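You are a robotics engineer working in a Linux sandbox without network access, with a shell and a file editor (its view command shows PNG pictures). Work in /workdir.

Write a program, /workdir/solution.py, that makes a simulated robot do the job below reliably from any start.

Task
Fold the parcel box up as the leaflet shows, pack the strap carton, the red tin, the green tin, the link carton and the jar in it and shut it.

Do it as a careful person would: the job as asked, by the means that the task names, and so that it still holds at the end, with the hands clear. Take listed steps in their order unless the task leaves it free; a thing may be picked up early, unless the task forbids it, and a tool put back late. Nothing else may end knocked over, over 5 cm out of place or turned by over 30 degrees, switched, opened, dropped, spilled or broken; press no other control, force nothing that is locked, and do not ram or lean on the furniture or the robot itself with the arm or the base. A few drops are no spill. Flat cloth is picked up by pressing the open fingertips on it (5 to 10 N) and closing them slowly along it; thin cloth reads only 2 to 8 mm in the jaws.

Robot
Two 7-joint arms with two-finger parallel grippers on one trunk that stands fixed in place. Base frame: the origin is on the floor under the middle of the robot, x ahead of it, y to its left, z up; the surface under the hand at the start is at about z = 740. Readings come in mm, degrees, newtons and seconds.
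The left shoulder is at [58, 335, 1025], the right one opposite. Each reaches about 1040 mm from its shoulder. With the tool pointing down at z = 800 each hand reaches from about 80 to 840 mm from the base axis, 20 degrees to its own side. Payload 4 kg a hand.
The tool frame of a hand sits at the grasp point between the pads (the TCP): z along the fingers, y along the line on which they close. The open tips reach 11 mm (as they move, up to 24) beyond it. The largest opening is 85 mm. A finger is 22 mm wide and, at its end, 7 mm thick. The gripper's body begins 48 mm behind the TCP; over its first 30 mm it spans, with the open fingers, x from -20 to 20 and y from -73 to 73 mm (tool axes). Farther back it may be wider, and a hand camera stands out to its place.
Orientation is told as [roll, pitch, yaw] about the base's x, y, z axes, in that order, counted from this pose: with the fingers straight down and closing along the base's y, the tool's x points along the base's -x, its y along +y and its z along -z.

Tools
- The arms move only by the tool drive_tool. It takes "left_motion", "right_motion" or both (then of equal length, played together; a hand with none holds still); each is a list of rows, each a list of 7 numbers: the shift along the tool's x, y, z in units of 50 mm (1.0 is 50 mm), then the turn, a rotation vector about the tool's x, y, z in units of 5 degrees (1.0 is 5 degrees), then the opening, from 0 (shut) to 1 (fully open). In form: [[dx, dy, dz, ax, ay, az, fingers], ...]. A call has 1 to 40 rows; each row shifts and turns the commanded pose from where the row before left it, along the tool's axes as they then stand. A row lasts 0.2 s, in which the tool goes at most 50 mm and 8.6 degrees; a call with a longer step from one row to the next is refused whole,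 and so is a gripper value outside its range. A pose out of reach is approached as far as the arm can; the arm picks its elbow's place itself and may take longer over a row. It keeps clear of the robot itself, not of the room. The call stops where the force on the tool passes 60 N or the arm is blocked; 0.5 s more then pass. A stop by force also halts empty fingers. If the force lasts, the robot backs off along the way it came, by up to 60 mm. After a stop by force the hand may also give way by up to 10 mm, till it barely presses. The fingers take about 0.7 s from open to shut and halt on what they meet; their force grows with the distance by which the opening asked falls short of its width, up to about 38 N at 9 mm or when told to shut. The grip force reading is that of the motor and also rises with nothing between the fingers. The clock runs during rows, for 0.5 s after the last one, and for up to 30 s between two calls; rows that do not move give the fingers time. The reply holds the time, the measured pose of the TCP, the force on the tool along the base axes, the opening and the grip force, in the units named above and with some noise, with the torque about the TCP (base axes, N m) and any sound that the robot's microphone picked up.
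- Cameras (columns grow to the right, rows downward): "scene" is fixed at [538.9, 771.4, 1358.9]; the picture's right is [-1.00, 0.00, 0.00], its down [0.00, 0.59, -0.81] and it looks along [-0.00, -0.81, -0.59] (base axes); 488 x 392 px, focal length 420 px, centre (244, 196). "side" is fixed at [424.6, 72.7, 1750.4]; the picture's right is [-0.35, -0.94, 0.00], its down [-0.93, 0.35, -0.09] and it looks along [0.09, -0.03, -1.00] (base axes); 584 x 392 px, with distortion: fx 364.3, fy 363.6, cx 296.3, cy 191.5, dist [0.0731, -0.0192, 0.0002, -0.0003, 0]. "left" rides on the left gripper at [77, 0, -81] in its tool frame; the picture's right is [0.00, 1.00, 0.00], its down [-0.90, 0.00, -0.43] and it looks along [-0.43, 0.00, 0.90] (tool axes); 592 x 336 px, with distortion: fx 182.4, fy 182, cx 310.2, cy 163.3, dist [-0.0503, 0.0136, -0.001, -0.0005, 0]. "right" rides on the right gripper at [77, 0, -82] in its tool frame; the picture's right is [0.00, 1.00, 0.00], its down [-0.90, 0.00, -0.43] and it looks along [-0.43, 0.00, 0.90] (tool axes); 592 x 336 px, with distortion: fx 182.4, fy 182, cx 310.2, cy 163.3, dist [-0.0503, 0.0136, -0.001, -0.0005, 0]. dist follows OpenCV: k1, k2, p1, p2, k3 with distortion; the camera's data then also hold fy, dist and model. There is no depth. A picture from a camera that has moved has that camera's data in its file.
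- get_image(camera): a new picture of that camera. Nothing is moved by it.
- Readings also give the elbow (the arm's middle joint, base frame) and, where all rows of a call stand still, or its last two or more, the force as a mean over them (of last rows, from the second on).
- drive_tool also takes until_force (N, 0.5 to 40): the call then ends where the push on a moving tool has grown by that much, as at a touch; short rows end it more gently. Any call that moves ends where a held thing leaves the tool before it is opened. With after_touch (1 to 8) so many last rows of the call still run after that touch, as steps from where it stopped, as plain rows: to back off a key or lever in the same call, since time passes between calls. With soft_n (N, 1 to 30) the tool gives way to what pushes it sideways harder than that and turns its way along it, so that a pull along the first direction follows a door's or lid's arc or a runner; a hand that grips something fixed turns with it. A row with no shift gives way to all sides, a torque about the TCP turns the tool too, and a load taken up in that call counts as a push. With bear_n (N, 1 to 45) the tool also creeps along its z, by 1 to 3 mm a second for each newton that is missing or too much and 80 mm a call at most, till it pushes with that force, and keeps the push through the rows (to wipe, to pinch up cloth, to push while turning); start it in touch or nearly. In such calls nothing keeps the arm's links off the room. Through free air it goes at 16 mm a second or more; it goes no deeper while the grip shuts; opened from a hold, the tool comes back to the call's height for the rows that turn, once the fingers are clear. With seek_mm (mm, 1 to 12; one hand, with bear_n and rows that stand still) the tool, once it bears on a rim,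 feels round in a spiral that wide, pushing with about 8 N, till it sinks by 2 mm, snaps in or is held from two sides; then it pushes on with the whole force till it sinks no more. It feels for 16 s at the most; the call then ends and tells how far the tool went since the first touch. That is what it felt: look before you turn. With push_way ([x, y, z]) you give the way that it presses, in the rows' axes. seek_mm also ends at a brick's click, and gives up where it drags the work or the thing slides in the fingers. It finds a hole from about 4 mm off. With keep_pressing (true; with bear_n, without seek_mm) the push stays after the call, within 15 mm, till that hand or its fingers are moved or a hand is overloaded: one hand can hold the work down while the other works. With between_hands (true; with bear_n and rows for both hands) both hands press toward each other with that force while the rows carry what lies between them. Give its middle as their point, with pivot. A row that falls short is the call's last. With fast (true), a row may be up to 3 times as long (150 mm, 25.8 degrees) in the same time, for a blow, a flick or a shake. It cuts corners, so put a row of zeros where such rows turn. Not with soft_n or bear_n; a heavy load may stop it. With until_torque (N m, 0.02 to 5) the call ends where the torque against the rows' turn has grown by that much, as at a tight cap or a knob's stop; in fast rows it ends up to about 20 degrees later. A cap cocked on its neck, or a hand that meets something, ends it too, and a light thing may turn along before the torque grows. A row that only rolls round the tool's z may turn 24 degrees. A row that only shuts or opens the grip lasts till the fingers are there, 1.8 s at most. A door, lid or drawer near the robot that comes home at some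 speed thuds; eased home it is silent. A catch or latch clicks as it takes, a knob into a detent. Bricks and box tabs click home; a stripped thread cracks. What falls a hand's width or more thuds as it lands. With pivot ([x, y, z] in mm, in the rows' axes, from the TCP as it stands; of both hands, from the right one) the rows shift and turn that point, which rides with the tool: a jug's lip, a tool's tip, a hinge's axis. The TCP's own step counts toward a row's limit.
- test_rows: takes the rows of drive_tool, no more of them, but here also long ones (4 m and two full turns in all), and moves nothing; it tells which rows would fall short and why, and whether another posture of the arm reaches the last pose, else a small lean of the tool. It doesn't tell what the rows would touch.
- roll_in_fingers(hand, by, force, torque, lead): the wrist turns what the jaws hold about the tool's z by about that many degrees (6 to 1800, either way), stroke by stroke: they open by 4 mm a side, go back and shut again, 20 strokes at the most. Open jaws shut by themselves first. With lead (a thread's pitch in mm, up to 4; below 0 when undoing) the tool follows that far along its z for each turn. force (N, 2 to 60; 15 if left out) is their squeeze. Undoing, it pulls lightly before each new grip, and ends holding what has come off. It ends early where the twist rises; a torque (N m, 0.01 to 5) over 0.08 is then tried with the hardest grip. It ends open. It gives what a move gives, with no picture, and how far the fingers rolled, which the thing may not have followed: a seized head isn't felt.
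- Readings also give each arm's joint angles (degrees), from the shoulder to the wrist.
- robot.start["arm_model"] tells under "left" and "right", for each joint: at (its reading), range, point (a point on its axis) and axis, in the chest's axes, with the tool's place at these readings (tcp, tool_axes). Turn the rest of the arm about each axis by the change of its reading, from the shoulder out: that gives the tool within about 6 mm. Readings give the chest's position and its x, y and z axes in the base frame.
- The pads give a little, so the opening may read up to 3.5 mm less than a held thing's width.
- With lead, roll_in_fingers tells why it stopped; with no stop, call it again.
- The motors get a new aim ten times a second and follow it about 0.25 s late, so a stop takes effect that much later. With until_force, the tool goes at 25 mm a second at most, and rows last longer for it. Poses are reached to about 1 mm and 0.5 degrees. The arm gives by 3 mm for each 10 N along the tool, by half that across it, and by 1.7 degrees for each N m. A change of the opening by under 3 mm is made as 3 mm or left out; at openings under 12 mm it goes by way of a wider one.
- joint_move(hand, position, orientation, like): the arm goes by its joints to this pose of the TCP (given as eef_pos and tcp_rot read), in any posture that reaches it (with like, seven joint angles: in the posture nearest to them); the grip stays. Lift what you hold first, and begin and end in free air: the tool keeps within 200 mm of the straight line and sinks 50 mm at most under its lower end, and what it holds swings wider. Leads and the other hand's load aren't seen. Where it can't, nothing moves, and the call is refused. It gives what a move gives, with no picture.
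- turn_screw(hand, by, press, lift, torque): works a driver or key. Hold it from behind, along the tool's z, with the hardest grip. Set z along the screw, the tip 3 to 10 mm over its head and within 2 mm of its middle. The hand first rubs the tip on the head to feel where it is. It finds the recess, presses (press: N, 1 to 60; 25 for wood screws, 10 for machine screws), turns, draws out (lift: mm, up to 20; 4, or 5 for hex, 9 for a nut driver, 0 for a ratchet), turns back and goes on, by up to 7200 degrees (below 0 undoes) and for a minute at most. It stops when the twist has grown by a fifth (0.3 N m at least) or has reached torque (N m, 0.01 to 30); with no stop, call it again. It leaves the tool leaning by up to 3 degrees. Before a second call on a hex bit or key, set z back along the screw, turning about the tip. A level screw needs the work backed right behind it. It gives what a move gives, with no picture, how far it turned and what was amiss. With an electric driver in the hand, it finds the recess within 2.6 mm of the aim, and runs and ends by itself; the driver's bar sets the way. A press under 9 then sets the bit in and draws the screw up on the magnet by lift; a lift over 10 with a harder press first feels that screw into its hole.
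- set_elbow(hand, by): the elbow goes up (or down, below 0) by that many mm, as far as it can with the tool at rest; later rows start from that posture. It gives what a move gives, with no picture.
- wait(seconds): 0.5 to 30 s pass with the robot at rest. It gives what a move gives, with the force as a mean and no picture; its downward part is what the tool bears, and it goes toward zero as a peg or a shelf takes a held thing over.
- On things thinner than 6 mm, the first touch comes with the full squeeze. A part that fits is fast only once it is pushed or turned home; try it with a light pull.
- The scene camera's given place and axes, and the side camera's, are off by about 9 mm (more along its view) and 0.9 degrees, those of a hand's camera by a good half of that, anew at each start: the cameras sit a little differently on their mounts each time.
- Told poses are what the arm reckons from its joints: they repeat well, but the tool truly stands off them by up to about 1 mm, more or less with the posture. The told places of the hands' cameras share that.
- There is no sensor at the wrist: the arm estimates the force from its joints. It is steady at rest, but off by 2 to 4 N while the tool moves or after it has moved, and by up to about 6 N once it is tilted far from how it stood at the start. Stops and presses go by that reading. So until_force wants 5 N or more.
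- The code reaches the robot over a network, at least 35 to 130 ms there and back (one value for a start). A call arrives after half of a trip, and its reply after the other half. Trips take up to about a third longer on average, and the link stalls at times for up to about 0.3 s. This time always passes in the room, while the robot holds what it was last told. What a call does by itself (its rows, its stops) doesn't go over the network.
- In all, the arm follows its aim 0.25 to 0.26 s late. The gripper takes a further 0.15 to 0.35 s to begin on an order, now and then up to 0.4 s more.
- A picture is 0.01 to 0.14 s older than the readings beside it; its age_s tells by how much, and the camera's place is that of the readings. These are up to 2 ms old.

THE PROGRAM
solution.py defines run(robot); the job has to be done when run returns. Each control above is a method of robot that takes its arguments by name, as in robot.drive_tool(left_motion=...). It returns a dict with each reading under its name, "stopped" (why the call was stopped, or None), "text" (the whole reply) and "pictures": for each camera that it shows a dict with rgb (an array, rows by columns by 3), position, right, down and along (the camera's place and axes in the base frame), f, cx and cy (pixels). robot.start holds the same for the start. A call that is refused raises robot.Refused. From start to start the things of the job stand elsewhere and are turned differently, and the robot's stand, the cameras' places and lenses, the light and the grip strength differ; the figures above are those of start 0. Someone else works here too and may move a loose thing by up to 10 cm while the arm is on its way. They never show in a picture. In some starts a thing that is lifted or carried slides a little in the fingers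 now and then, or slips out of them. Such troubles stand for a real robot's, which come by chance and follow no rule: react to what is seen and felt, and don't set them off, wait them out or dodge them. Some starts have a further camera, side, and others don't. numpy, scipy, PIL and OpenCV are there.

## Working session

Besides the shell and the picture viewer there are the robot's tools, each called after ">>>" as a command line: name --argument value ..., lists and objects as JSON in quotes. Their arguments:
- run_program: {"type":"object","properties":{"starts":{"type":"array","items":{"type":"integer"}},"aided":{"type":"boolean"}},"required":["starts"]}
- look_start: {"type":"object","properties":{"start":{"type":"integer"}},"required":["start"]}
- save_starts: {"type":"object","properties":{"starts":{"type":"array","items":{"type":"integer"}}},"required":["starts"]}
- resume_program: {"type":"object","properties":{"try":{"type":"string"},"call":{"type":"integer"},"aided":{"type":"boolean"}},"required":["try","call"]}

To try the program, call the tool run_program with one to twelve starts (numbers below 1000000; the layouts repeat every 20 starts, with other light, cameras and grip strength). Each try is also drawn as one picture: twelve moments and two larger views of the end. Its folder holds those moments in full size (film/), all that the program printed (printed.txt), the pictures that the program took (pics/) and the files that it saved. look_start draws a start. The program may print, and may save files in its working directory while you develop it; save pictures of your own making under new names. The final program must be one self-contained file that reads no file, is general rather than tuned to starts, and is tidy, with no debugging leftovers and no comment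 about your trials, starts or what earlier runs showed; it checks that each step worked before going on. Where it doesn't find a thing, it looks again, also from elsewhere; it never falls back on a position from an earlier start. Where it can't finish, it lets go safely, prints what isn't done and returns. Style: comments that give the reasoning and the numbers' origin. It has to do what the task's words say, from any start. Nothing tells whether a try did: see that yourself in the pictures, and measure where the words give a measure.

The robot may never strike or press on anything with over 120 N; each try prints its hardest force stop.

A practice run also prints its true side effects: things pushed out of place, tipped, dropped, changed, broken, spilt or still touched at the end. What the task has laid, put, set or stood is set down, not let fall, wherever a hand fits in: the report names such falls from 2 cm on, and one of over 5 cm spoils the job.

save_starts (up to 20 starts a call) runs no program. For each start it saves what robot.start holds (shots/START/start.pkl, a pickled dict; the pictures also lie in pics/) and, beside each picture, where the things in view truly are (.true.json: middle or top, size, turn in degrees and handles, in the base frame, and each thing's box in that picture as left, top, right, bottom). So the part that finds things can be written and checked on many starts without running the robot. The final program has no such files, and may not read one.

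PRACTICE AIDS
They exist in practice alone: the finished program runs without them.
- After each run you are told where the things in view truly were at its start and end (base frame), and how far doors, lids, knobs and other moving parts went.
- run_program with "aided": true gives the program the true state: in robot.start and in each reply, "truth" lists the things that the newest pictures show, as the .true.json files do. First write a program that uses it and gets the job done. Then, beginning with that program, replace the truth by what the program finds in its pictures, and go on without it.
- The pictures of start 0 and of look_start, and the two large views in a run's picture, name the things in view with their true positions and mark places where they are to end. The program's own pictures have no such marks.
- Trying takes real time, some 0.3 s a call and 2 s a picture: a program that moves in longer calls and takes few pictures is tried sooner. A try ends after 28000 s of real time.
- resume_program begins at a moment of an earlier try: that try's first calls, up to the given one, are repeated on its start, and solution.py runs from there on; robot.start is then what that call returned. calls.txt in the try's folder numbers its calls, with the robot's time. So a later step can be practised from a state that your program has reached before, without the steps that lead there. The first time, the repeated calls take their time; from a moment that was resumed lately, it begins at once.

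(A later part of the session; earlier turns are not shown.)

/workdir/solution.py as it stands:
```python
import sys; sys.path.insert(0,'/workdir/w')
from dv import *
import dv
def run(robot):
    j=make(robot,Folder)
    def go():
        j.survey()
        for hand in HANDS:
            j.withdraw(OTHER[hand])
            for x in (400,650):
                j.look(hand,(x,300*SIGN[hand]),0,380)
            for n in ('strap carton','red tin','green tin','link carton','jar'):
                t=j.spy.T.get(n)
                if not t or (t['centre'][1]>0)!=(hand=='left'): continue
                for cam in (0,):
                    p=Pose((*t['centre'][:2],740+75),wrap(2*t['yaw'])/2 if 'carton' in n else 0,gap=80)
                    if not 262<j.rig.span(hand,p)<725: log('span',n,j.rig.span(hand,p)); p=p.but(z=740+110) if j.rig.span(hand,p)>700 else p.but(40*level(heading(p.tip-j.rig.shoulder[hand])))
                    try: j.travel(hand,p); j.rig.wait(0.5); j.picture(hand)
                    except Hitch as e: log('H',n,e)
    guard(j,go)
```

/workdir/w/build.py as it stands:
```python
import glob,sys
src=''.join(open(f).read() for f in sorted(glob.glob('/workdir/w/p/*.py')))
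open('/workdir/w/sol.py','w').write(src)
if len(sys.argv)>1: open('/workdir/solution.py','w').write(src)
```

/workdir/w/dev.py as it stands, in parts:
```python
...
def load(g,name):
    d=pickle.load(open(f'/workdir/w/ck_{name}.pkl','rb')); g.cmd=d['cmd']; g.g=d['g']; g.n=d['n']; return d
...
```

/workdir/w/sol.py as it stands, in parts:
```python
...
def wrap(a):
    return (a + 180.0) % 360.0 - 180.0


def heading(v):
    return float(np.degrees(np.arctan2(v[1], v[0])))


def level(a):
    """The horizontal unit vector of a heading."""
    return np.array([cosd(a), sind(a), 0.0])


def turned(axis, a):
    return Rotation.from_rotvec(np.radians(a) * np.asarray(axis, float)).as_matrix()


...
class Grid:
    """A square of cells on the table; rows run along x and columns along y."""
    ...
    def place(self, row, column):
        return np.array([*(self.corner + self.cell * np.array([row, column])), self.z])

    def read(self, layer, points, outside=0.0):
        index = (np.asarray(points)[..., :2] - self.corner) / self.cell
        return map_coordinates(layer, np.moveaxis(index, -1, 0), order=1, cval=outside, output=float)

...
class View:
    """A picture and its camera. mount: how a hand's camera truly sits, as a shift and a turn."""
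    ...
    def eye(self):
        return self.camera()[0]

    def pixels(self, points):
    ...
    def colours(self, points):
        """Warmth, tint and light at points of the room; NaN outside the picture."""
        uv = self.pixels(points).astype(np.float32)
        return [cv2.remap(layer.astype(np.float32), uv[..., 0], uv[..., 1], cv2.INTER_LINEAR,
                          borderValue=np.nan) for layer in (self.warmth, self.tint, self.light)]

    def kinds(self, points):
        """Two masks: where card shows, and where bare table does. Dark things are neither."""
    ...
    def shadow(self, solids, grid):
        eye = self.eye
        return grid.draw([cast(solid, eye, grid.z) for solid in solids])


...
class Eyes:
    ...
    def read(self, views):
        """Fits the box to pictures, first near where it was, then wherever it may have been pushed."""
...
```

>>> run_program --starts '[102,204,308,409,510,613]' --aided true

```text
start 102: the program ran to its end; ended at 99 s after 48 calls; force stops 0; side effects: none; picture: runs/073_start102/film.png
truly, at the start (base frame, mm): parcel box middle [509.0, 23.0, 741.0], turned -74.0 degrees; strap carton middle [637.0, 303.0, 749.0], turned -151.0 degrees; parcel box inside top [510.0, 24.0, 743.0], turned -74.0 degrees; red tin middle [532.0, 242.0, 752.0], turned -88.0 degrees; green tin middle [499.0, -276.0, 752.0], turned -107.0 degrees; link carton middle [689.0, -167.0, 749.0], turned 116.0 degrees; jar middle [600.0, -259.0, 754.0], turned 49.0 degrees; parcel box right front ear middle [456.0, -126.0, 741.0], turned to -0.0 degrees (shut 90.0, open 0.0); parcel box right side middle [545.0, -100.0, 741.0], turned to 0.0 degrees (shut 90.0, open 0.0); parcel box left side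 middle [473.0, 146.0, 741.0], turned to 0.0 degrees (shut 90.0, open 0.0); parcel box left front ear middle [384.0, 120.0, 741.0], turned to -0.0 degrees (shut 90.0, open 0.0); parcel box left back ear middle [559.0, 171.0, 741.0], turned to 0.0 degrees (shut 90.0, open 0.0); parcel box right back ear middle [631.0, -74.0, 741.0], turned to 0.0 degrees (shut 90.0, open 0.0); parcel box front wall middle [422.0, -3.0, 741.0], turned to -0.0 degrees (shut 90.0, open 0.0); parcel box wall top middle [398.0, -10.0, 741.0], turned to -0.0 degrees (shut 90.0, open 0.0); parcel box inner wall middle [374.0, -16.0, 741.0], turned to 0.0 degrees (shut 90.0, open 0.0)
truly, at the end (base frame, mm): parcel box middle [509.0, 23.0, 741.0], turned -74.0 degrees; strap carton middle [637.0, 303.0, 749.0], turned -151.0 degrees; parcel box inside top [510.0, 24.0, 743.0], turned -74.0 degrees; red tin middle [532.0, 242.0, 752.0], turned -88.0 degrees; green tin middle [499.0, -276.0, 752.0], turned -107.0 degrees; link carton middle [689.0, -167.0, 749.0], turned 116.0 degrees; jar middle [600.0, -259.0, 754.0], turned 49.0 degrees; parcel box right side middle [545.0, -100.0, 742.0], turned to 0.0 degrees (shut 90.0, open 0.0); parcel box right back ear middle [631.0, -74.0, 742.0], turned to 0.0 degrees (shut 90.0, open 0.0); parcel box right front ear middle [456.0, -126.0, 742.0], turned to 0.0 degrees (shut 90.0, open 0.0); buckle strap middle [383.0, 513.0, 759.0], turned -90.0 degrees; tail strap middle [427.0, 511.0, 759.0], turned -90.0 degrees; strap rest middle [405.0, 510.0, 748.0], turned -90.0 degrees; parcel box right lid wing middle [714.0, -40.0, 741.0], turned to 0.0 degrees (shut 90.0, open 0.0); sanding block middle [410.0, 640.0, 751.0], turned -10.0 degrees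; dish middle [530.0, 475.0, 747.0], turned -90.0 degrees
truly, parts that move: parcel box right front ear turns from 90 (shut) to 0 (open) degrees: -0 at the start, -0 to -0 on the way, 0 at the end; parcel box right side turns from 90 (shut) to 0 (open) degrees: 0 at the start, 0 to 0 on the way, 0 at the end; parcel box left side turns from 90 (shut) to 0 (open) degrees: 0 at the start, 0 to 0 on the way, 0 at the end; parcel box left front ear turns from 90 (shut) to 0 (open) degrees: -0 at the start, -0 to -0 on the way, 0 at the end; parcel box left back ear turns from 90 (shut) to 0 (open) degrees: 0 at the start, 0 to 0 on the way, 0 at the end; parcel box right back ear turns from 90 (shut) to 0 (open) degrees: 0 at the start, 0 to 0 on the way, 0 at the end; parcel box front wall turns from 90 (shut) to 0 (open) degrees: -0 at the start, -0 to -0 on the way, 0 at the end; parcel box wall top turns from 90 (shut) to 0 (open) degrees: -0 at the start, -0 to -0 on the way, -0 at the end

start 204: the program ran to its end; ended at 99 s after 47 calls; force stops 0; side effects: none; picture: runs/073_start204/film.png
truly, at the start (base frame, mm): parcel box middle [461.0, -7.0, 741.0], turned -124.0 degrees; strap carton middle [652.0, 202.0, 749.0], turned 143.0 degrees; parcel box inside top [462.0, -8.0, 743.0], turned -124.0 degrees; red tin middle [421.0, 213.0, 752.0], turned 105.0 degrees; green tin middle [431.0, -277.0, 752.0], turned -168.0 degrees; link carton middle [523.0, -330.0, 749.0], turned -83.0 degrees; jar middle [696.0, -241.0, 754.0], turned -1.0 degrees; parcel box left front ear middle [455.0, 151.0, 741.0], turned to -0.0 degrees (shut 90.0, open 0.0); parcel box right lid wing middle [543.0, -205.0, 741.0], turned to 0.0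 degrees (shut 90.0, open 0.0); parcel box right back ear middle [464.0, -163.0, 741.0], turned to 0.0 degrees (shut 90.0, open 0.0); parcel box left side middle [532.0, 99.0, 741.0], turned to 0.0 degrees (shut 90.0, open 0.0); parcel box front wall middle [385.0, 44.0, 741.0], turned to -0.0 degrees (shut 90.0, open 0.0); parcel box wall top middle [365.0, 58.0, 741.0], turned to -0.0 degrees (shut 90.0, open 0.0); parcel box inner wall middle [345.0, 71.0, 741.0], turned to -0.0 degrees (shut 90.0, open 0.0); parcel box right side middle [389.0, -113.0, 741.0], turned to 0.0 degrees (shut 90.0, open 0.0); parcel box lid middle [607.0, -105.0, 741.0], turned to -0.0 degrees (shut 90.0, open 0.0)
truly, at the end (base frame, mm): parcel box middle [461.0, -7.0, 741.0], turned -124.0 degrees; strap carton middle [652.0, 202.0, 749.0], turned 143.0 degrees; parcel box inside top [462.0, -8.0, 743.0], turned -124.0 degrees; red tin middle [421.0, 213.0, 752.0], turned 105.0 degrees; green tin middle [431.0, -277.0, 752.0], turned -168.0 degrees; link carton middle [523.0, -330.0, 749.0], turned -83.0 degrees; jar middle [696.0, -241.0, 754.0], turned -1.0 degrees; parcel box lid flap middle [674.0, -151.0, 741.0], turned to -0.0 degrees (shut 90.0, open 0.0); parcel box right lid wing middle [543.0, -205.0, 741.0], turned to 0.0 degrees (shut 90.0, open 0.0); parcel box lid middle [607.0, -105.0, 741.0], turned to -0.0 degrees (shut 90.0, open 0.0); box leaflet middle [901.0, -139.0, 873.0], turned -108.0 degrees; buckle strap middle [383.0, 463.0, 759.0], turned -90.0 degrees; parcel box left lid wing middle [675.0, -9.0, 741.0], turned to 0.0 degrees (shut 90.0, open 0.0); tail strap middle [427.0, 461.0, 759.0], turned -90.0 degrees; strap rest middle [405.0, 460.0, 748.0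], turned -90.0 degrees; parcel box back wall middle [536.0, -58.0, 741.0], turned to 0.0 degrees (shut 90.0, open 0.0)
truly, parts that move: parcel box left front ear turns from 90 (shut) to 0 (open) degrees: -0 at the start, -0 to -0 on the way, 0 at the end; parcel box right lid wing turns from 90 (shut) to 0 (open) degrees: 0 at the start, 0 to 0 on the way, 0 at the end; parcel box right back ear turns from 90 (shut) to 0 (open) degrees: 0 at the start, 0 to 0 on the way, 0 at the end; parcel box left side turns from 90 (shut) to 0 (open) degrees: 0 at the start, 0 to 0 on the way, 0 at the end; parcel box front wall turns from 90 (shut) to 0 (open) degrees: -0 at the start, -0 to -0 on the way, 0 at the end; parcel box wall top turns from 90 (shut) to 0 (open) degrees: -0 at the start, -0 to -0 on the way, -0 at the end; parcel box inner wall turns from 90 (shut) to 0 (open) degrees: -0 at the start, -0 to -0 on the way, -0 at the end; parcel box right side turns from 90 (shut) to 0 (open) degrees: 0 at the start, 0 to 0 on the way, 0 at the end

start 308: the program ran to its end; ended at 103 s after 47 calls; force stops 0; side effects: none; picture: runs/073_start308/film.png
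truly, at the start (base frame, mm): parcel box middle [423.0, -93.0, 741.0], turned -55.0 degrees; strap carton middle [392.0, 163.0, 749.0], turned 155.0 degrees; parcel box inside top [424.0, -92.0, 743.0], turned -55.0 degrees; red tin middle [272.0, 211.0, 752.0], turned -159.0 degrees; green tin middle [402.0, -343.0, 752.0], turned -135.0 degrees; link carton middle [627.0, -255.0, 749.0], turned -65.0 degrees; jar middle [266.0, -309.0, 754.0], turned 168.0 degrees; parcel box left lid wing middle [502.0, 107.0, 741.0], turned to 0.0 degrees (shut 90.0, open 0.0); parcel box left back ear middle [423.0, 64.0, 741.0], turned to 0.0 degrees (shut 90.0, open 0.0); parcel box lid middle [567.0, 9.0, 741.0], turned to -0.0 degrees (shut 90.0, open 0.0); parcel box lid flap middle [634.0, 55.0, 741.0], turned to 0.0 degrees (shut 90.0, open 0.0); parcel box back wall middle [497.0, -40.0, 741.0], turned to -0.0 degrees (shut 90.0, open 0.0); parcel box right front ear middle [420.0, -251.0, 741.0], turned to -0.0 degrees (shut 90.0, open 0.0); parcel box right side middle [496.0, -198.0, 741.0], turned to 0.0 degrees (shut 90.0, open 0.0); parcel box left side middle [349.0, 12.0, 741.0], turned to 0.0 degrees (shut 90.0, open 0.0); dish middle [430.0, 325.0, 747.0], turned -90.0 degrees
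truly, at the end (base frame, mm): parcel box middle [423.0, -93.0, 741.0], turned -55.0 degrees; strap carton middle [392.0, 163.0, 749.0], turned 155.0 degrees; parcel box inside top [424.0, -92.0, 743.0], turned -55.0 degrees; red tin middle [272.0, 211.0, 752.0], turned -159.0 degrees; green tin middle [402.0, -343.0, 752.0], turned -135.0 degrees; link carton middle [627.0, -255.0, 749.0], turned -65.0 degrees; jar middle [266.0, -309.0, 754.0], turned 168.0 degrees; parcel box right front ear middle [420.0, -251.0, 742.0], turned to -0.0 degrees (shut 90.0, open 0.0); parcel box inner wall middle [308.0, -173.0, 742.0], turned to -0.0 degrees (shut 90.0, open 0.0); parcel box wall top middle [328.0, -159.0, 742.0], turned to -0.0 degrees (shut 90.0, open 0.0); parcel box front wall middle [349.0, -145.0, 742.0], turned to -0.0 degrees (shut 90.0, open 0.0); parcel box right side middle [496.0, -198.0, 742.0], turned to 0.0 degrees (shut 90.0, open 0.0); sanding block middle [310.0, 490.0, 751.0], turned -10.0 degrees; deep steel case middle [422.0, 550.0, 768.0], turned -90.0 degrees; tail strap middle [327.0, 361.0, 759.0], turned -90.0 degrees; buckle strap middle [283.0, 363.0, 759.0], turned -90.0 degrees
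truly, parts that move: parcel box left lid wing turns from 90 (shut) to 0 (open) degrees: 0 at the start, 0 to 0 on the way, -0 at the end; parcel box left back ear turns from 90 (shut) to 0 (open) degrees: 0 at the start, 0 to 0 on the way, 0 at the end; parcel box lid turns from 90 (shut) to 0 (open) degrees: -0 at the start, -0 to -0 on the way, -0 at the end; parcel box lid flap turns from 90 (shut) to 0 (open) degrees: 0 at the start, 0 to 0 on the way, -0 at the end; parcel box back wall turns from 90 (shut) to 0 (open) degrees: -0 at the start, -0 to -0 on the way, 0 at the end; parcel box right front ear turns from 90 (shut) to 0 (open) degrees: -0 at the start, -0 to -0 on the way, -0 at the end; parcel box right side turns from 90 (shut) to 0 (open) degrees: 0 at the start, 0 to 0 on the way, 0 at the end; parcel box left side turns from 90 (shut) to 0 (open) degrees: 0 at the start, 0 to 0 on the way, 0 at the end

start 409: the program ran to its end; ended at 97 s after 48 calls; force stops 0; side effects: none; picture: runs/073_start409/film.png
truly, at the start (base frame, mm): parcel box middle [530.0, -82.0, 741.0], turned -82.0 degrees; strap carton middle [523.0, 156.0, 749.0], turned -24.0 degrees; parcel box inside top [532.0, -81.0, 743.0], turned -82.0 degrees; red tin middle [448.0, 247.0, 752.0], turned 150.0 degrees; green tin middle [567.0, -266.0, 752.0], turned 78.0 degrees; link carton middle [550.0, -365.0, 749.0], turned 2.0 degrees; jar middle [739.0, -259.0, 754.0], turned -162.0 degrees; parcel box left side middle [513.0, 45.0, 741.0], turned to 0.0 degrees (shut 90.0, open 0.0); parcel box left back ear middle [602.0, 57.0, 741.0], turned to 0.0 degrees (shut 90.0, open 0.0); parcel box left front ear middle [421.0, 33.0, 741.0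], turned to -0.0 degrees (shut 90.0, open 0.0); parcel box left lid wing middle [691.0, 60.0, 741.0], turned to 0.0 degrees (shut 90.0, open 0.0); parcel box right side middle [547.0, -209.0, 741.0], turned to 0.0 degrees (shut 90.0, open 0.0); parcel box back wall middle [620.0, -69.0, 741.0], turned to -0.0 degrees (shut 90.0, open 0.0); parcel box right front ear middle [455.0, -221.0, 741.0], turned to -0.0 degrees (shut 90.0, open 0.0); dish middle [530.0, 375.0, 747.0], turned -90.0 degrees; parcel box front wall middle [440.0, -94.0, 741.0], turned to -0.0 degrees (shut 90.0, open 0.0)
truly, at the end (base frame, mm): parcel box middle [530.0, -82.0, 741.0], turned -82.0 degrees; strap carton middle [523.0, 156.0, 749.0], turned -24.0 degrees; parcel box inside top [532.0, -81.0, 743.0], turned -82.0 degrees; red tin middle [448.0, 247.0, 752.0], turned 150.0 degrees; green tin middle [567.0, -266.0, 752.0], turned 78.0 degrees; link carton middle [550.0, -365.0, 749.0], turned 2.0 degrees; jar middle [739.0, -259.0, 754.0], turned -162.0 degrees; parcel box right lid wing middle [723.0, -174.0, 741.0], turned to 0.0 degrees (shut 90.0, open 0.0); parcel box right back ear middle [637.0, -196.0, 742.0], turned to 0.0 degrees (shut 90.0, open 0.0); parcel box right side middle [547.0, -209.0, 742.0], turned to 0.0 degrees (shut 90.0, open 0.0); parcel box lid middle [705.0, -58.0, 741.0], turned to -0.0 degrees (shut 90.0, open 0.0); parcel box lid flap middle [785.0, -47.0, 741.0], turned to -0.0 degrees (shut 90.0, open 0.0); parcel box back wall middle [620.0, -69.0, 741.0], turned to 0.0 degrees (shut 90.0, open 0.0); buckle strap middle [383.0, 413.0, 759.0], turned -90.0 degrees; tail strap middle [427.0, 411.0, 759.0], turned -90.0 degrees; sanding block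 middle [410.0, 540.0, 751.0], turned -10.0 degrees
truly, parts that move: parcel box left side turns from 90 (shut) to 0 (open) degrees: 0 at the start, 0 to 0 on the way, 0 at the end; parcel box left back ear turns from 90 (shut) to 0 (open) degrees: 0 at the start, 0 to 0 on the way, 0 at the end; parcel box left front ear turns from 90 (shut) to 0 (open) degrees: -0 at the start, -0 to -0 on the way, 0 at the end; parcel box left lid wing turns from 90 (shut) to 0 (open) degrees: 0 at the start, 0 to 0 on the way, 0 at the end; parcel box right side turns from 90 (shut) to 0 (open) degrees: 0 at the start, 0 to 0 on the way, 0 at the end; parcel box back wall turns from 90 (shut) to 0 (open) degrees: -0 at the start, -0 to -0 on the way, 0 at the end; parcel box right front ear turns from 90 (shut) to 0 (open) degrees: -0 at the start, -0 to -0 on the way, 0 at the end; parcel box front wall turns from 90 (shut) to 0 (open) degrees: -0 at the start, -0 to -0 on the way, 0 at the end

start 510: the program ran to its end; ended at 102 s after 49 calls; force stops 0; side effects: none; picture: runs/073_start510/film.png
truly, at the start (base frame, mm): parcel box middle [355.0, 38.0, 741.0], turned -120.0 degrees; strap carton middle [539.0, 252.0, 749.0], turned -106.0 degrees; parcel box inside top [356.0, 37.0, 743.0], turned -120.0 degrees; red tin middle [262.0, 233.0, 752.0], turned 27.0 degrees; green tin middle [445.0, -305.0, 752.0], turned 179.0 degrees; link carton middle [365.0, -318.0, 749.0], turned 174.0 degrees; jar middle [378.0, -204.0, 754.0], turned -26.0 degrees; parcel box left back ear middle [496.0, 104.0, 741.0], turned to 0.0 degrees (shut 90.0, open 0.0); parcel box left side middle [419.0, 149.0, 741.0], turned to 0.0 degrees (shut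 90.0, open 0.0); parcel box right lid wing middle [451.0, -154.0, 741.0], turned to 0.0 degrees (shut 90.0, open 0.0); parcel box left lid wing middle [569.0, 51.0, 741.0], turned to 0.0 degrees (shut 90.0, open 0.0); parcel box left front ear middle [338.0, 195.0, 741.0], turned to -0.0 degrees (shut 90.0, open 0.0); parcel box back wall middle [433.0, -7.0, 741.0], turned to -0.0 degrees (shut 90.0, open 0.0); parcel box right back ear middle [369.0, -118.0, 741.0], turned to 0.0 degrees (shut 90.0, open 0.0); parcel box lid flap middle [577.0, -90.0, 741.0], turned to 0.0 degrees (shut 90.0, open 0.0); parcel box lid middle [507.0, -50.0, 741.0], turned to -0.0 degrees (shut 90.0, open 0.0)
truly, at the end (base frame, mm): parcel box middle [355.0, 38.0, 741.0], turned -120.0 degrees; strap carton middle [539.0, 252.0, 749.0], turned -106.0 degrees; parcel box inside top [356.0, 37.0, 743.0], turned -120.0 degrees; red tin middle [262.0, 233.0, 752.0], turned 27.0 degrees; green tin middle [445.0, -305.0, 752.0], turned 179.0 degrees; link carton middle [365.0, -318.0, 749.0], turned 174.0 degrees; jar middle [378.0, -204.0, 754.0], turned -26.0 degrees; parcel box right back ear middle [369.0, -118.0, 742.0], turned to 0.0 degrees (shut 90.0, open 0.0); parcel box right lid wing middle [451.0, -153.0, 741.0], turned to -0.0 degrees (shut 90.0, open 0.0); parcel box right side middle [290.0, -73.0, 742.0], turned to 0.0 degrees (shut 90.0, open 0.0); parcel box lid middle [507.0, -50.0, 741.0], turned to -0.0 degrees (shut 90.0, open 0.0); parcel box back wall middle [433.0, -7.0, 741.0], turned to 0.0 degrees (shut 90.0, open 0.0); tail strap middle [327.0, 511.0, 759.0], turned -90.0 degrees; buckle strap middle [283.0, 513.0, 759.0], turned -90.0 degrees; parcel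 box lid flap middle [577.0, -90.0, 741.0], turned to -0.0 degrees (shut 90.0, open 0.0); strap rest middle [305.0, 510.0, 748.0], turned -90.0 degrees
truly, parts that move: parcel box left back ear turns from 90 (shut) to 0 (open) degrees: 0 at the start, 0 to 0 on the way, 0 at the end; parcel box left side turns from 90 (shut) to 0 (open) degrees: 0 at the start, 0 to 0 on the way, 0 at the end; parcel box right lid wing turns from 90 (shut) to 0 (open) degrees: 0 at the start, 0 to 0 on the way, -0 at the end; parcel box left lid wing turns from 90 (shut) to 0 (open) degrees: 0 at the start, 0 to 0 on the way, 0 at the end; parcel box left front ear turns from 90 (shut) to 0 (open) degrees: -0 at the start, -0 to -0 on the way, -0 at the end; parcel box back wall turns from 90 (shut) to 0 (open) degrees: -0 at the start, -0 to -0 on the way, 0 at the end; parcel box right back ear turns from 90 (shut) to 0 (open) degrees: 0 at the start, 0 to 0 on the way, 0 at the end; parcel box lid flap turns from 90 (shut) to 0 (open) degrees: 0 at the start, 0 to 0 on the way, -0 at the end

start 613: the program ran to its end; ended at 102 s after 50 calls; force stops 0; side effects: none; picture: runs/073_start613/film.png
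truly, at the start (base frame, mm): parcel box middle [447.0, 91.0, 741.0], turned -106.0 degrees; strap carton middle [429.0, 341.0, 749.0], turned 60.0 degrees; parcel box inside top [449.0, 91.0, 743.0], turned -106.0 degrees; red tin middle [657.0, 237.0, 752.0], turned -70.0 degrees; green tin middle [421.0, -152.0, 752.0], turned 57.0 degrees; link carton middle [337.0, -172.0, 749.0], turned -34.0 degrees; jar middle [465.0, -226.0, 754.0], turned 37.0 degrees; parcel box right back ear middle [498.0, -56.0, 741.0], turned to 0.0 degrees (shut 90.0, open 0.0); parcel box right lid wing middle [586.0, -72.0, 741.0], turned to 0.0 degrees (shut 90.0, open 0.0); parcel box right side middle [411.0, -32.0, 741.0], turned to 0.0 degrees (shut 90.0, open 0.0); parcel box left side middle [483.0, 215.0, 741.0], turned to 0.0 degrees (shut 90.0, open 0.0); parcel box left front ear middle [393.0, 240.0, 741.0], turned to -0.0 degrees (shut 90.0, open 0.0); parcel box front wall middle [360.0, 117.0, 741.0], turned to -0.0 degrees (shut 90.0, open 0.0); parcel box wall top middle [336.0, 124.0, 741.0], turned to -0.0 degrees (shut 90.0, open 0.0); parcel box inner wall middle [312.0, 130.0, 741.0], turned to 0.0 degrees (shut 90.0, open 0.0); parcel box lid middle [616.0, 43.0, 741.0], turned to 0.0 degrees (shut 90.0, open 0.0)
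truly, at the end (base frame, mm): parcel box middle [447.0, 91.0, 741.0], turned -106.0 degrees; strap carton middle [429.0, 341.0, 749.0], turned 60.0 degrees; parcel box inside top [449.0, 91.0, 743.0], turned -106.0 degrees; red tin middle [657.0, 237.0, 752.0], turned -70.0 degrees; green tin middle [421.0, -152.0, 752.0], turned 57.0 degrees; link carton middle [337.0, -172.0, 749.0], turned -34.0 degrees; jar middle [465.0, -226.0, 754.0], turned 37.0 degrees; parcel box right back ear middle [498.0, -56.0, 742.0], turned to 0.0 degrees (shut 90.0, open 0.0); parcel box right lid wing middle [586.0, -72.0, 741.0], turned to 0.0 degrees (shut 90.0, open 0.0); parcel box right side middle [411.0, -32.0, 742.0], turned to 0.0 degrees (shut 90.0, open 0.0); buckle strap middle [333.0, 513.0, 759.0], turned -90.0 degrees; tail strap middle [377.0, 511.0, 759.0], turned -90.0 degrees; strap rest middle [355.0, 510.0, 748.0], turned -90.0 degrees; parcel box right front ear middle [322.0, -6.0, 742.0], turned to -0.0 degrees (shut 90.0, open 0.0); dish middle [480.0, 475.0, 747.0], turned -90.0 degrees; sanding block middle [360.0, 640.0, 751.0], turned -10.0 degrees
truly, parts that move: parcel box right back ear turns from 90 (shut) to 0 (open) degrees: 0 at the start, 0 to 0 on the way, 0 at the end; parcel box right lid wing turns from 90 (shut) to 0 (open) degrees: 0 at the start, 0 to 0 on the way, 0 at the end; parcel box right side turns from 90 (shut) to 0 (open) degrees: 0 at the start, 0 to 0 on the way, 0 at the end; parcel box left side turns from 90 (shut) to 0 (open) degrees: 0 at the start, 0 to 0 on the way, 0 at the end; parcel box left front ear turns from 90 (shut) to 0 (open) degrees: -0 at the start, -0 to -0 on the way, 0 at the end; parcel box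 front wall turns from 90 (shut) to 0 (open) degrees: -0 at the start, -0 to -0 on the way, 0 at the end; parcel box wall top turns from 90 (shut) to 0 (open) degrees: -0 at the start, -0 to -0 on the way, -0 at the end; parcel box inner wall turns from 90 (shut) to 0 (open) degrees: 0 at the start, 0 to 0 on the way, -0 at the end
```

```bash
cd /workdir/w; cat > t5.py <<'E'
import glob,pickle,sys
from sol import *
NAMES=('strap carton','red tin','green tin','link carton','jar')
rows=[]
for d in sorted(glob.glob('/workdir/runs/073*')):
    P=pickle.load(open(d+'/pics.pkl','rb')); print(d[-8:],[l for l in open(d+'/log.txt').read().split('\n') if l.startswith(('span','H '))] if glob.glob(d+'/log.txt') else '')
    row=[]
    for n in NAMES:
        best=None
        for p in P[8:]:
            t={t['name']:t for t in p['truth']}.get(n)
            if t:
                r=np.linalg.norm(np.array(p['position'])-t['centre'])
                if best is None or r<best[0]: best=(r,p,t)
        r,p,t=best; v=View(p,740.,p['mount']); u=v.pixels(np.array(t['centre'],float)).astype(int)
        im=np.pad(np.asarray(p['rgb']),((70,70),(70,70),(0,0)))[u[1]:u[1]+140,u[0]:u[0]+140]
        row.append(im)
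        if d.endswith('102'): print(t)
    rows.append(np.hstack(row))
cv2.imwrite('a.png',np.hstack([np.vstack(rows[:3]),np.vstack(rows[3:])])[...,::-1])
E
python3 t5.py
```

```text
start102 []
{'name': 'strap carton', 'centre': [637.0, 303.0, 749.0], 'size': [100.0, 28.0, 19.0], 'yaw': -151.0, 'tilt': 0, 'foot_top_z': [740.0, 759.0]}
{'name': 'red tin', 'centre': [532.0, 242.0, 752.0], 'size': [51.0, 51.0, 24.0], 'yaw': -88.0, 'tilt': 0, 'foot_top_z': [740.0, 764.0]}
{'name': 'green tin', 'centre': [499.0, -276.0, 752.0], 'size': [51.0, 51.0, 24.0], 'yaw': -107.0, 'tilt': 0, 'foot_top_z': [740.0, 764.0]}
{'name': 'link carton', 'centre': [689.0, -167.0, 749.0], 'size': [42.0, 28.0, 19.0], 'yaw': 116.0, 'tilt': 0, 'foot_top_z': [740.0, 759.0]}
{'name': 'jar', 'centre': [600.0, -259.0, 754.0], 'size': [33.0, 33.0, 28.0], 'yaw': 49.0, 'tilt': 0, 'foot_top_z': [740.0, 768.0]}
start204 []
start308 ['span jar 234.36862708939876']
start409 []
start510 ['span red tin 253.6318367184718']
start613 []Traceback (most recent call last):
  File "/workdir/w/t5.py", line 19, in <module>
    rows.append(np.hstack(row))
                ~~~~~~~~~^^^^^
    return _nx.concatenate(arrs, 1, dtype=dtype, casting=casting)
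           ~~~~~~~~~~~~~~~^^^^^^^^^^^^^^^^^^^^^^^^^^^^^^^^^^^^^^^
ValueError: all the input array dimensions except for the concatenation axis must match exactly, but along dimension 0, the array at index 0 has size 140 and the array at index 4 has size 0
```

View /workdir/w/a.png

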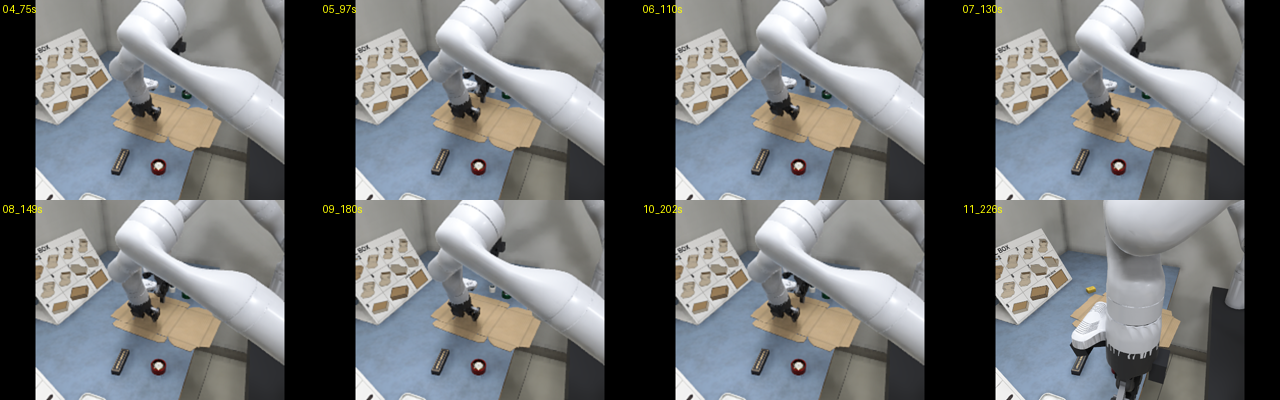

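```bash
cd /workdir/w; sed -i "s/r=np.linalg.norm(np.array(p\['position'\])-t\['centre'\])/r=np.linalg.norm(p['aim'][p['cam']].tip-t['centre'])/; /print(t)/d" t5.py; python3 t5.py >/dev/null
```

```text
(no output)
```

View /workdir/w/a.png

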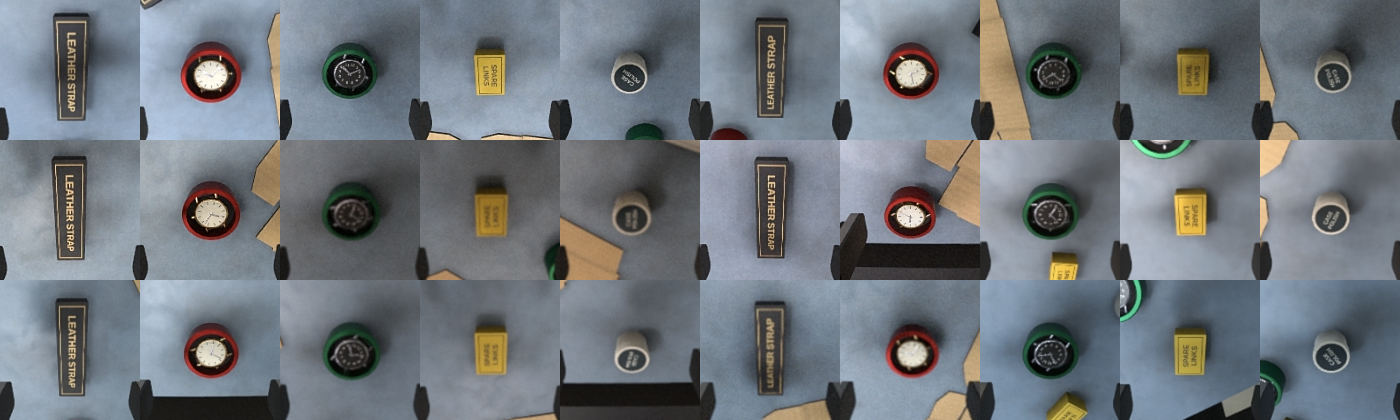

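```bash
cd /workdir/w; cat > t6.py <<'E'
import glob,pickle,sys
from sol import *
np.set_printoptions(precision=2,suppress=True,linewidth=200)
NAMES=('strap carton','red tin','green tin','link carton','jar')
S={}
for d in sorted(glob.glob('/workdir/runs/073*')):
    P=pickle.load(open(d+'/pics.pkl','rb'))
    for p in P[8:]:
        v=View(p,740.); v.mount=p['mount']
        for t in p['truth']:
            n=t['name']
            if n not in NAMES: continue
            c=np.array([*t['centre'][:2],t['foot_top_z'][1]]); e=v.eye
            if np.hypot(*(e-c)[:2])>0.9*(e-c)[2]: continue
            u=v.pixels(c)
            if not(30<u[1]<200): continue
            far=e[2]>1040
            R=turned(Z,t['yaw'])
            if 'carton' in n:
                for w in (0,3,6,8,10,12,13,17,22):
                    L=t['size'][0]/2-10; pts=np.array([[(x,s*w,0) for x in np.linspace(-L,L,30)] for s in (-1,1)])@R.T+c
                    S.setdefault((n,far,w),[]).append([np.nanmedian(a) for a in v.colours(pts)])
            else:
                for r in ((0,6,10,11.5,13,14.5,16,19,24) if n=='jar' else (6,12,16,19,21,23,24.5,30)):
                    pts=np.array([[r*level(a) for a in range(0,360,10)]])+c
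                    S.setdefault((n,far,r),[]).append([np.nanmedian(a) for a in v.colours(pts)])
for k in sorted(S):
    if k[1] and k[2] not in (0,6,12,13,14.5,23,22,24,30): continue
    a=np.array(S[k]); print(k[0][:5],'far' if k[1] else '   ',k[2],len(a),*[np.percentile(a[:,i],[2,50,98]) for i in range(3)])
E
python3 t6.py
```

```text
green     6 11 [0.21 0.36 0.43] [-0.03 -0.02  0.01] [-0.98 -0.74  0.5 ]
green     12 11 [0.26 0.32 0.38] [-0.03 -0.02 -0.  ] [-0.82 -0.69  0.37]
green     16 11 [0.24 0.28 0.31] [-0.02  0.    0.01] [-1.54 -1.07 -0.22]
green     19 11 [0.04 0.21 0.3 ] [0.09 0.35 0.51] [-2.03 -1.74 -0.74]
green     21 11 [-0.3  -0.19 -0.05] [0.67 0.86 0.92] [-1.39 -1.31 -0.1 ]
green     23 11 [-0.35 -0.25 -0.14] [0.69 0.83 1.  ] [-0.89 -0.79  0.14]
green     24.5 11 [-0.3  -0.19 -0.1 ] [0.51 0.63 0.75] [-0.74 -0.62  0.12]
green     30 11 [-0.03 -0.    0.06] [-0.01 -0.    0.05] [-0.25 -0.15  0.22]
green far 6 7 [0.3  0.31 0.33] [-0.04 -0.02 -0.  ] [-0.61 -0.35  0.41]
green far 12 7 [0.28 0.31 0.32] [-0.02 -0.02 -0.  ] [-0.61 -0.37  0.34]
green far 23 7 [-0.17 -0.1   0.19] [0.15 0.59 0.66] [-0.83 -0.39 -0.06]
green far 30 7 [-0.    0.02  0.1 ] [0.01 0.03 0.04] [-0.6  -0.11  0.02]
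jar     0 8 [0.06 0.2  0.31] [0.02 0.03 0.07] [-0.82 -0.44 -0.2 ]
jar     6 8 [0.19 0.23 0.28] [0.03 0.04 0.05] [-0.49 -0.37 -0.06]
jar     10 8 [-0.02  0.05  0.13] [0.03 0.06 0.07] [-0.86 -0.75 -0.36]
jar     11.5 8 [-0.    0.07  0.23] [0.03 0.05 0.07] [-0.87 -0.75 -0.36]
jar     13 8 [0.16 0.26 0.39] [0.02 0.04 0.05] [-0.67 -0.42 -0.25]
jar     14.5 8 [0.28 0.39 0.43] [0.   0.02 0.03] [0.01 0.15 0.45]
jar     16 8 [0.3  0.35 0.39] [0.   0.01 0.02] [0.09 0.2  0.36]
jar     19 8 [-0.01  0.06  0.13] [-0.01  0.    0.01] [-0.15 -0.1   0.12]
jar     24 8 [-0.02  0.01  0.04] [-0.01  0.    0.01] [-0.15 -0.1   0.15]
jar far 0 7 [0.23 0.24 0.27] [0.02 0.03 0.04] [-0.07 -0.05  0.02]
jar far 6 7 [0.19 0.22 0.24] [0.02 0.03 0.03] [-0.21 -0.11 -0.06]
jar far 13 7 [0.21 0.25 0.3 ] [0.01 0.01 0.02] [-0.03  0.06  0.11]
jar far 14.5 7 [0.21 0.26 0.31] [0.   0.01 0.02] [0.1  0.19 0.3 ]
jar far 24 7 [0.01 0.05 0.08] [-0.01 -0.    0.01] [-0.07  0.02  0.07]
link      0 8 [1.75 1.88 2.04] [0.47 0.5  0.57] [-0.21 -0.    0.32]
link      3 8 [1.59 1.83 2.07] [0.4  0.46 0.56] [-0.31 -0.18  0.11]
link      6 8 [1.74 1.93 2.13] [0.48 0.52 0.6 ] [-0.15 -0.11  0.17]
link      8 8 [1.84 1.97 2.14] [0.53 0.54 0.62] [-0.12  0.02  0.3 ]
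link      10 8 [1.75 2.05 2.23] [0.49 0.57 0.64] [-0.16 -0.09  0.26]
link      12 8 [1.69 1.81 1.97] [0.44 0.48 0.54] [-0.12 -0.    0.31]
link      13 8 [1.4  1.53 1.65] [0.32 0.39 0.47] [-0.23  0.02  0.32]
link      17 8 [0.02 0.1  0.62] [-0.01  0.    0.14] [-0.38 -0.16  0.  ]
link      22 8 [0.01 0.05 0.09] [-0.01 -0.01  0.01] [-0.3  -0.05  0.18]
link  far 0 8 [1.63 1.85 2.01] [0.45 0.51 0.56] [-0.1   0.07  0.18]
link  far 6 8 [1.73 1.94 2.14] [0.49 0.54 0.61] [-0.14  0.08  0.15]
link  far 12 8 [1.43 1.57 1.74] [0.37 0.41 0.46] [-0.06  0.09  0.17]
link  far 13 8 [1.24 1.43 1.61] [0.31 0.36 0.42] [-0.09  0.05  0.15]
link  far 22 8 [0.03 0.06 0.42] [-0.01  0.    0.07] [-0.38 -0.08  0.08]
red t     6 5 [0.45 0.48 0.49] [0.03 0.04 0.04] [0.15 0.27 0.36]
red t     12 5 [0.53 0.55 0.58] [0.04 0.04 0.04] [-0.05  0.09  0.18]
red t     16 5 [0.91 1.07 1.22] [-0.02  0.    0.05] [-1.79 -1.43 -1.3 ]
red t     19 5 [1.13 1.3  1.86] [-0.46 -0.27 -0.19] [-2.17 -1.95 -1.65]
red t     21 5 [2.16 2.3  2.45] [-0.82 -0.77 -0.71] [-1.76 -1.44 -1.27]
red t     23 5 [2.1  2.27 2.29] [-0.8  -0.78 -0.75] [-1.11 -0.94 -0.91]
red t     24.5 5 [1.37 1.43 1.65] [-0.67 -0.61 -0.58] [-1.09 -0.88 -0.61]
red t     30 5 [0.   0.02 0.03] [-0.01 -0.    0.  ] [-0.31 -0.25 -0.08]
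red t far 6 7 [0.27 0.35 0.44] [0.   0.01 0.04] [0.33 0.42 0.53]
red t far 12 7 [0.37 0.44 0.56] [0.01 0.02 0.04] [0.14 0.25 0.39]
red t far 23 7 [1.16 1.45 1.54] [-0.56 -0.51 -0.35] [-0.88 -0.56 -0.26]
red t far 30 7 [0.01 0.07 0.16] [-0.07 -0.03 -0.02] [-0.26 -0.12 -0.01]
strap     0 7 [0.85 0.9  0.95] [0.07 0.09 0.1 ] [-0.38 -0.29 -0.18]
strap     3 7 [0.67 0.72 0.77] [0.04 0.05 0.06] [-0.67 -0.57 -0.45]
strap     6 7 [0.29 0.3  0.33] [-0.04 -0.03 -0.02] [-1.02 -0.89 -0.81]
strap     8 7 [0.33 0.34 0.4 ] [-0.03 -0.02 -0.02] [-1.03 -0.89 -0.84]
strap     10 7 [0.55 0.63 0.67] [0.02 0.03 0.04] [-0.77 -0.54 -0.5 ]
strap     12 7 [0.49 0.58 0.62] [0.   0.02 0.04] [-0.81 -0.7  -0.67]
strap     13 7 [0.29 0.31 0.37] [-0.01 -0.01 -0.  ] [-0.99 -0.85 -0.74]
strap     17 7 [-0.    0.03  0.08] [-0.01 -0.01 -0.  ] [-0.85 -0.47 -0.16]
strap     22 7 [-0.03  0.02  0.06] [-0.01 -0.    0.  ] [-0.35 -0.28 -0.1 ]
strap far 0 8 [0.64 0.75 0.78] [0.05 0.06 0.1 ] [-0.13 -0.05 -0.02]
strap far 6 8 [0.39 0.52 0.66] [-0.02  0.02  0.03] [-0.8  -0.64 -0.56]
strap far 12 8 [0.34 0.36 0.41] [0.   0.01 0.03] [-0.52 -0.43 -0.3 ]
strap far 13 8 [0.26 0.3  0.35] [0.   0.01 0.03] [-0.59 -0.48 -0.3 ]
strap far 22 8 [-0.03  0.02  0.07] [-0.01 -0.01  0.  ] [-0.59 -0.16 -0.04]
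```

```bash
cd /workdir/w; cat > p/c_things.py <<'E'


# ---------------------------------------------------------------------------------------------
# The things to pack.
# ---------------------------------------------------------------------------------------------
class Thing:
    """A thing that stands on the table: a block, or a can if it is as long as wide.

    zones paint its top, from the rim inward: between which distances from the outline it has
    which warmth, tint and light. place is where it goes in the box, and turn its long side's heading.
    """

    def __init__(self, name, size, zones, place, turn):
        self.name, self.zones, self.place, self.turn = name, zones, place, turn
        self.length, self.width, self.height = size
        self.round = self.length == self.width

    def inset(self, points, yaw):
        """How far points, counted from its middle, lie inside its outline."""
        x, y, _ = np.abs(np.moveaxis(points @ turned(Z, yaw), -1, 0))
        return self.width / 2 - np.hypot(x, y) if self.round else np.minimum(self.length / 2 - x, self.width / 2 - y)

    def solid(self, foot, yaw):
        outline = ([level(a) / 2 for a in range(0, 360, 10)] if self.round else
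                   [(x, y, 0) for x in (-0.5, 0.5) for y in (-0.5, 0.5)])
        outline = foot + (np.array(outline) * [self.length, self.width, 0]) @ turned(Z, yaw).T
        return np.concatenate([outline, outline + Z * self.height])

    def spot(self, view, centre, half, alone=True):
        """The likeliest place for it in a square around a foot point: (misfit, foot, yaw).

        A misfit under 1 is a match. If it stands alone, bare table must show around it.
        """
        grid, stamp = Grid(centre + Z * self.height, half + 70, 2.0), Grid((0, 0, 0), 70, 2.0).points()
        points = grid.points()
        colours = np.nan_to_num(np.stack(view.colours(points), -1), nan=-9)
        bare = view.kinds(points)[1].astype(np.float32)
        # Nearly level rays show walls, not tops.
        slant = np.linalg.norm((points - view.eye)[..., :2], axis=-1) / (view.eye[2] - grid.z)
        best = (np.inf, centre, 0.0)
        for yaw in [0] if self.round else range(0, 180, 6):
            inset = self.inset(stamp, yaw)

            def mean(layer, low, high):
                zone = ((inset >= low) & (inset <= high)).astype(np.float32)
                return cv2.filter2D(layer, -1, zone / zone.sum())
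            misfit = np.maximum(slant - 0.8, 0) ** 2
            for low, high, colour in self.zones:
                # Strong colours vary more with blur, and light with the hand's shadow and with glare.
                spread = [0.12 + 0.3 * abs(colour[0]), 0.08 + 0.45 * abs(colour[1]), 0.9]
                misfit = misfit + np.sum(((mean(colours, low, high) - colour) / spread) ** 2, -1) / len(self.zones)
            if alone:
                misfit = misfit + 1.5 * (1 - mean(bare, -16, -6)) ** 2
            misfit = misfit[35:-35, 35:-35]
            row, column = np.unravel_index(np.argmin(misfit), misfit.shape)
            if misfit[row, column] < best[0]:
                best = (misfit[row, column], grid.place(row + 35, column + 35) - Z * self.height, float(yaw))
        return best

    def measure(self, view, foot, yaw):
        """Its foot point and yaw more exactly, by its whole outline in the colour of its rim."""
        rim = np.array(self.zones[0][2][:2]) * 0.8
        for reach, turns in ((10, np.arange(-9, 10, 3)), (3, np.arange(-3, 3.1, 0.5))):
            area, stamp = Grid(foot, 80 + reach, 0.5), Grid(foot, 80, 0.5)
            share = np.stack(view.colours(area.points())[:2], -1) @ rim / (rim @ rim)
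            evidence = np.nan_to_num(np.clip(2 * share - 1, -1, 1)).astype(np.float32)
            turns = [0] if self.round else turns
            scores = []
            for turn in turns:
                inside = view.shadow([self.solid(foot, yaw + turn)], stamp)
                scores.append(cv2.matchTemplate(evidence, inside.astype(np.float32), cv2.TM_CCORR))
            # Blur makes the peak flat, so its middle is taken.
            scores = np.array(scores)
            weight = np.maximum(scores - scores.max() + 60, 0)
            turn, row, column = np.indices(scores.shape).reshape(3, -1) @ weight.ravel() / weight.sum()
            foot = foot + np.array([0.5 * row - reach, 0.5 * column - reach, 0])
            yaw += np.interp(turn, range(len(turns)), turns)
        return foot, yaw


# Sizes and colours are measured in close pictures. The places leave 5 mm beside each thing for
# opening the fingers, which are 14 mm thick, and keep clear of where the wings and the flap go in.
THINGS = (
    Thing("strap carton", (100, 28, 19), [(1, 8, (0.44, 0.0, -0.65)), (11, 14, (0.76, 0.07, -0.25))], (-40, -23), 0),
    Thing("red tin", (51, 51, 24), [(1, 4, (1.7, -0.62, -0.8)), (14, 26, (0.46, 0.03, 0.3))], (-50, 25), 90),
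    Thing("green tin", (51, 51, 24), [(1, 4, (-0.17, 0.66, -0.5)), (13, 26, (0.32, -0.02, -0.3))], (50, 25), 90),
    Thing("link carton", (42, 28, 19), [(1, 4, (1.65, 0.44, 0.05)), (5, 14, (1.9, 0.52, 0.0))], (52, -26), 90),
    Thing("jar", (33, 33, 28), [(0, 3, (0.3, 0.01, 0.2)), (5, 17, (0.19, 0.04, -0.3))], (0, 33), 0),
)
E
git mv 2>/dev/null; python3 build.py; cat > t7.py <<'E'
import glob,pickle,sys,time
from sol import *
np.set_printoptions(precision=2,suppress=True,linewidth=200)
S={}
for d in sorted(glob.glob('/workdir/runs/073*')):
    P=pickle.load(open(d+'/pics.pkl','rb')); T={}
    for p in P: T.update({t['name']:t for t in p['truth']})
    for i,p in enumerate(P[8:]):
        v=View(p,740.,P[-1]['mount'] if 0 else p['mount']); far=v.eye[2]>1040
        if not far: v=View(p,740.); v.mount=p['mount']
        tip=p['aim'][p['cam']].tip
        for th in THINGS:
            t=T[th.name]; c=np.array([*t['centre'][:2],740.])
            vis=np.hypot(*(v.eye-c)[:2])<1.0*(v.eye[2]-765) and np.isfinite(v.colours((c+Z*20)[None,None])[0][0,0])
            if not far and np.hypot(*(tip-c)[:2])>45: vis=None if np.hypot(*(tip-c)[:2])<190 else False
            m,f,y=th.spot(v,np.array([*(v.eye[:2] if far else tip[:2]),740.]),330 if far else 110)
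            hit=np.linalg.norm(f-c)<15
            k=(th.name,far)
            if hit and vis:
                f2,y2=th.measure(v,f,y); S.setdefault(k,[[],[],[]])[0].append([m,np.linalg.norm(f-c),np.linalg.norm(f2-c),0 if th.round else abs(wrap(2*(y2-t['yaw']))/2)])
            elif not hit:
                S.setdefault(k,[[],[],[]])[1].append((round(m,2),d[-3:],i+8,f[:2].round()))
                if vis: S[k][2].append((d[-3:],i+8))
for k in sorted(S):
    a=np.array(S[k][0]); print(k,len(a),'med',np.median(a,0),'max',a.max(0),'false',sorted(S[k][1],key=lambda x:x[0])[:2],'missed',S[k][2])
E
time python3 t7.py
```

```text
('green tin', np.False_) 6 med [0.26 2.   1.05 0.  ] max [0.33 4.   2.15 0.  ] false [(np.float64(1.62), '204', 15, array([ 439., -290.])), (np.float64(2.21), '409', 16, array([ 635., -269.]))] missed []
('green tin', np.True_) 7 med [0.12 2.79 1.08 0.  ] max [0.36 5.2  2.48 0.  ] false [(np.float64(1.56), '308', 9, array([451., 475.])), (np.float64(1.7), '204', 13, array([ 536., -357.]))] missed []
('jar', np.False_) 6 med [0.11 2.83 1.51 0.  ] max [0.2  3.47 1.85 0.  ] false [(np.float64(0.23), '308', 11, array([278., 281.])), (np.float64(0.23), '409', 11, array([452., 329.]))] missed []
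('jar', np.True_) 5 med [0.04 1.92 1.92 0.  ] max [0.09 2.25 2.61 0.  ] false [(np.float64(0.25), '308', 8, array([349., 480.])), (np.float64(0.26), '102', 9, array([750., 193.]))] missed []
('link carton', np.False_) 6 med [0.02 2.   1.08 0.49] max [ 0.07  4.47  1.77 18.07] false [(np.float64(0.13), '510', 16, array([ 374., -306.])), (np.float64(0.39), '613', 16, array([ 355., -180.]))] missed []
('link carton', np.True_) 8 med [0.02 3.35 1.36 1.4 ] max [0.25 7.14 1.98 2.78] false [(np.float64(0.91), '409', 9, array([530., 580.])), (np.float64(0.96), '308', 9, array([421., 619.]))] missed []
('red tin', np.False_) 6 med [0.06 2.01 1.01 0.  ] max [0.28 4.   1.69 0.  ] false [(np.float64(3.87), '204', 16, array([ 772., -297.])), (np.float64(3.96), '409', 14, array([ 667., -196.]))] missed []
('red tin', np.True_) 6 med [0.22 3.72 0.94 0.  ] max [0.32 5.95 2.44 0.  ] false [(np.float64(3.39), '510', 8, array([295., 206.])), (np.float64(3.8), '102', 13, array([821., -48.]))] missed [('510', 8)]
('strap carton', np.False_) 6 med [0.03 8.99 0.66 0.42] max [ 0.08 13.42  1.32  1.14] false [(np.float64(0.35), '308', 11, array([316., 297.])), (np.float64(0.44), '613', 11, array([687., 167.]))] missed []
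('strap carton', np.True_) 8 med [0.06 2.11 2.18 0.38] max [0.16 6.86 3.63 1.75] false [(np.float64(0.32), '204', 8, array([440., 494.])), (np.float64(0.35), '102', 8, array([418., 450.]))] missed []
real	1m52.792s
user	1m49.767s
sys	0m3.619s
```

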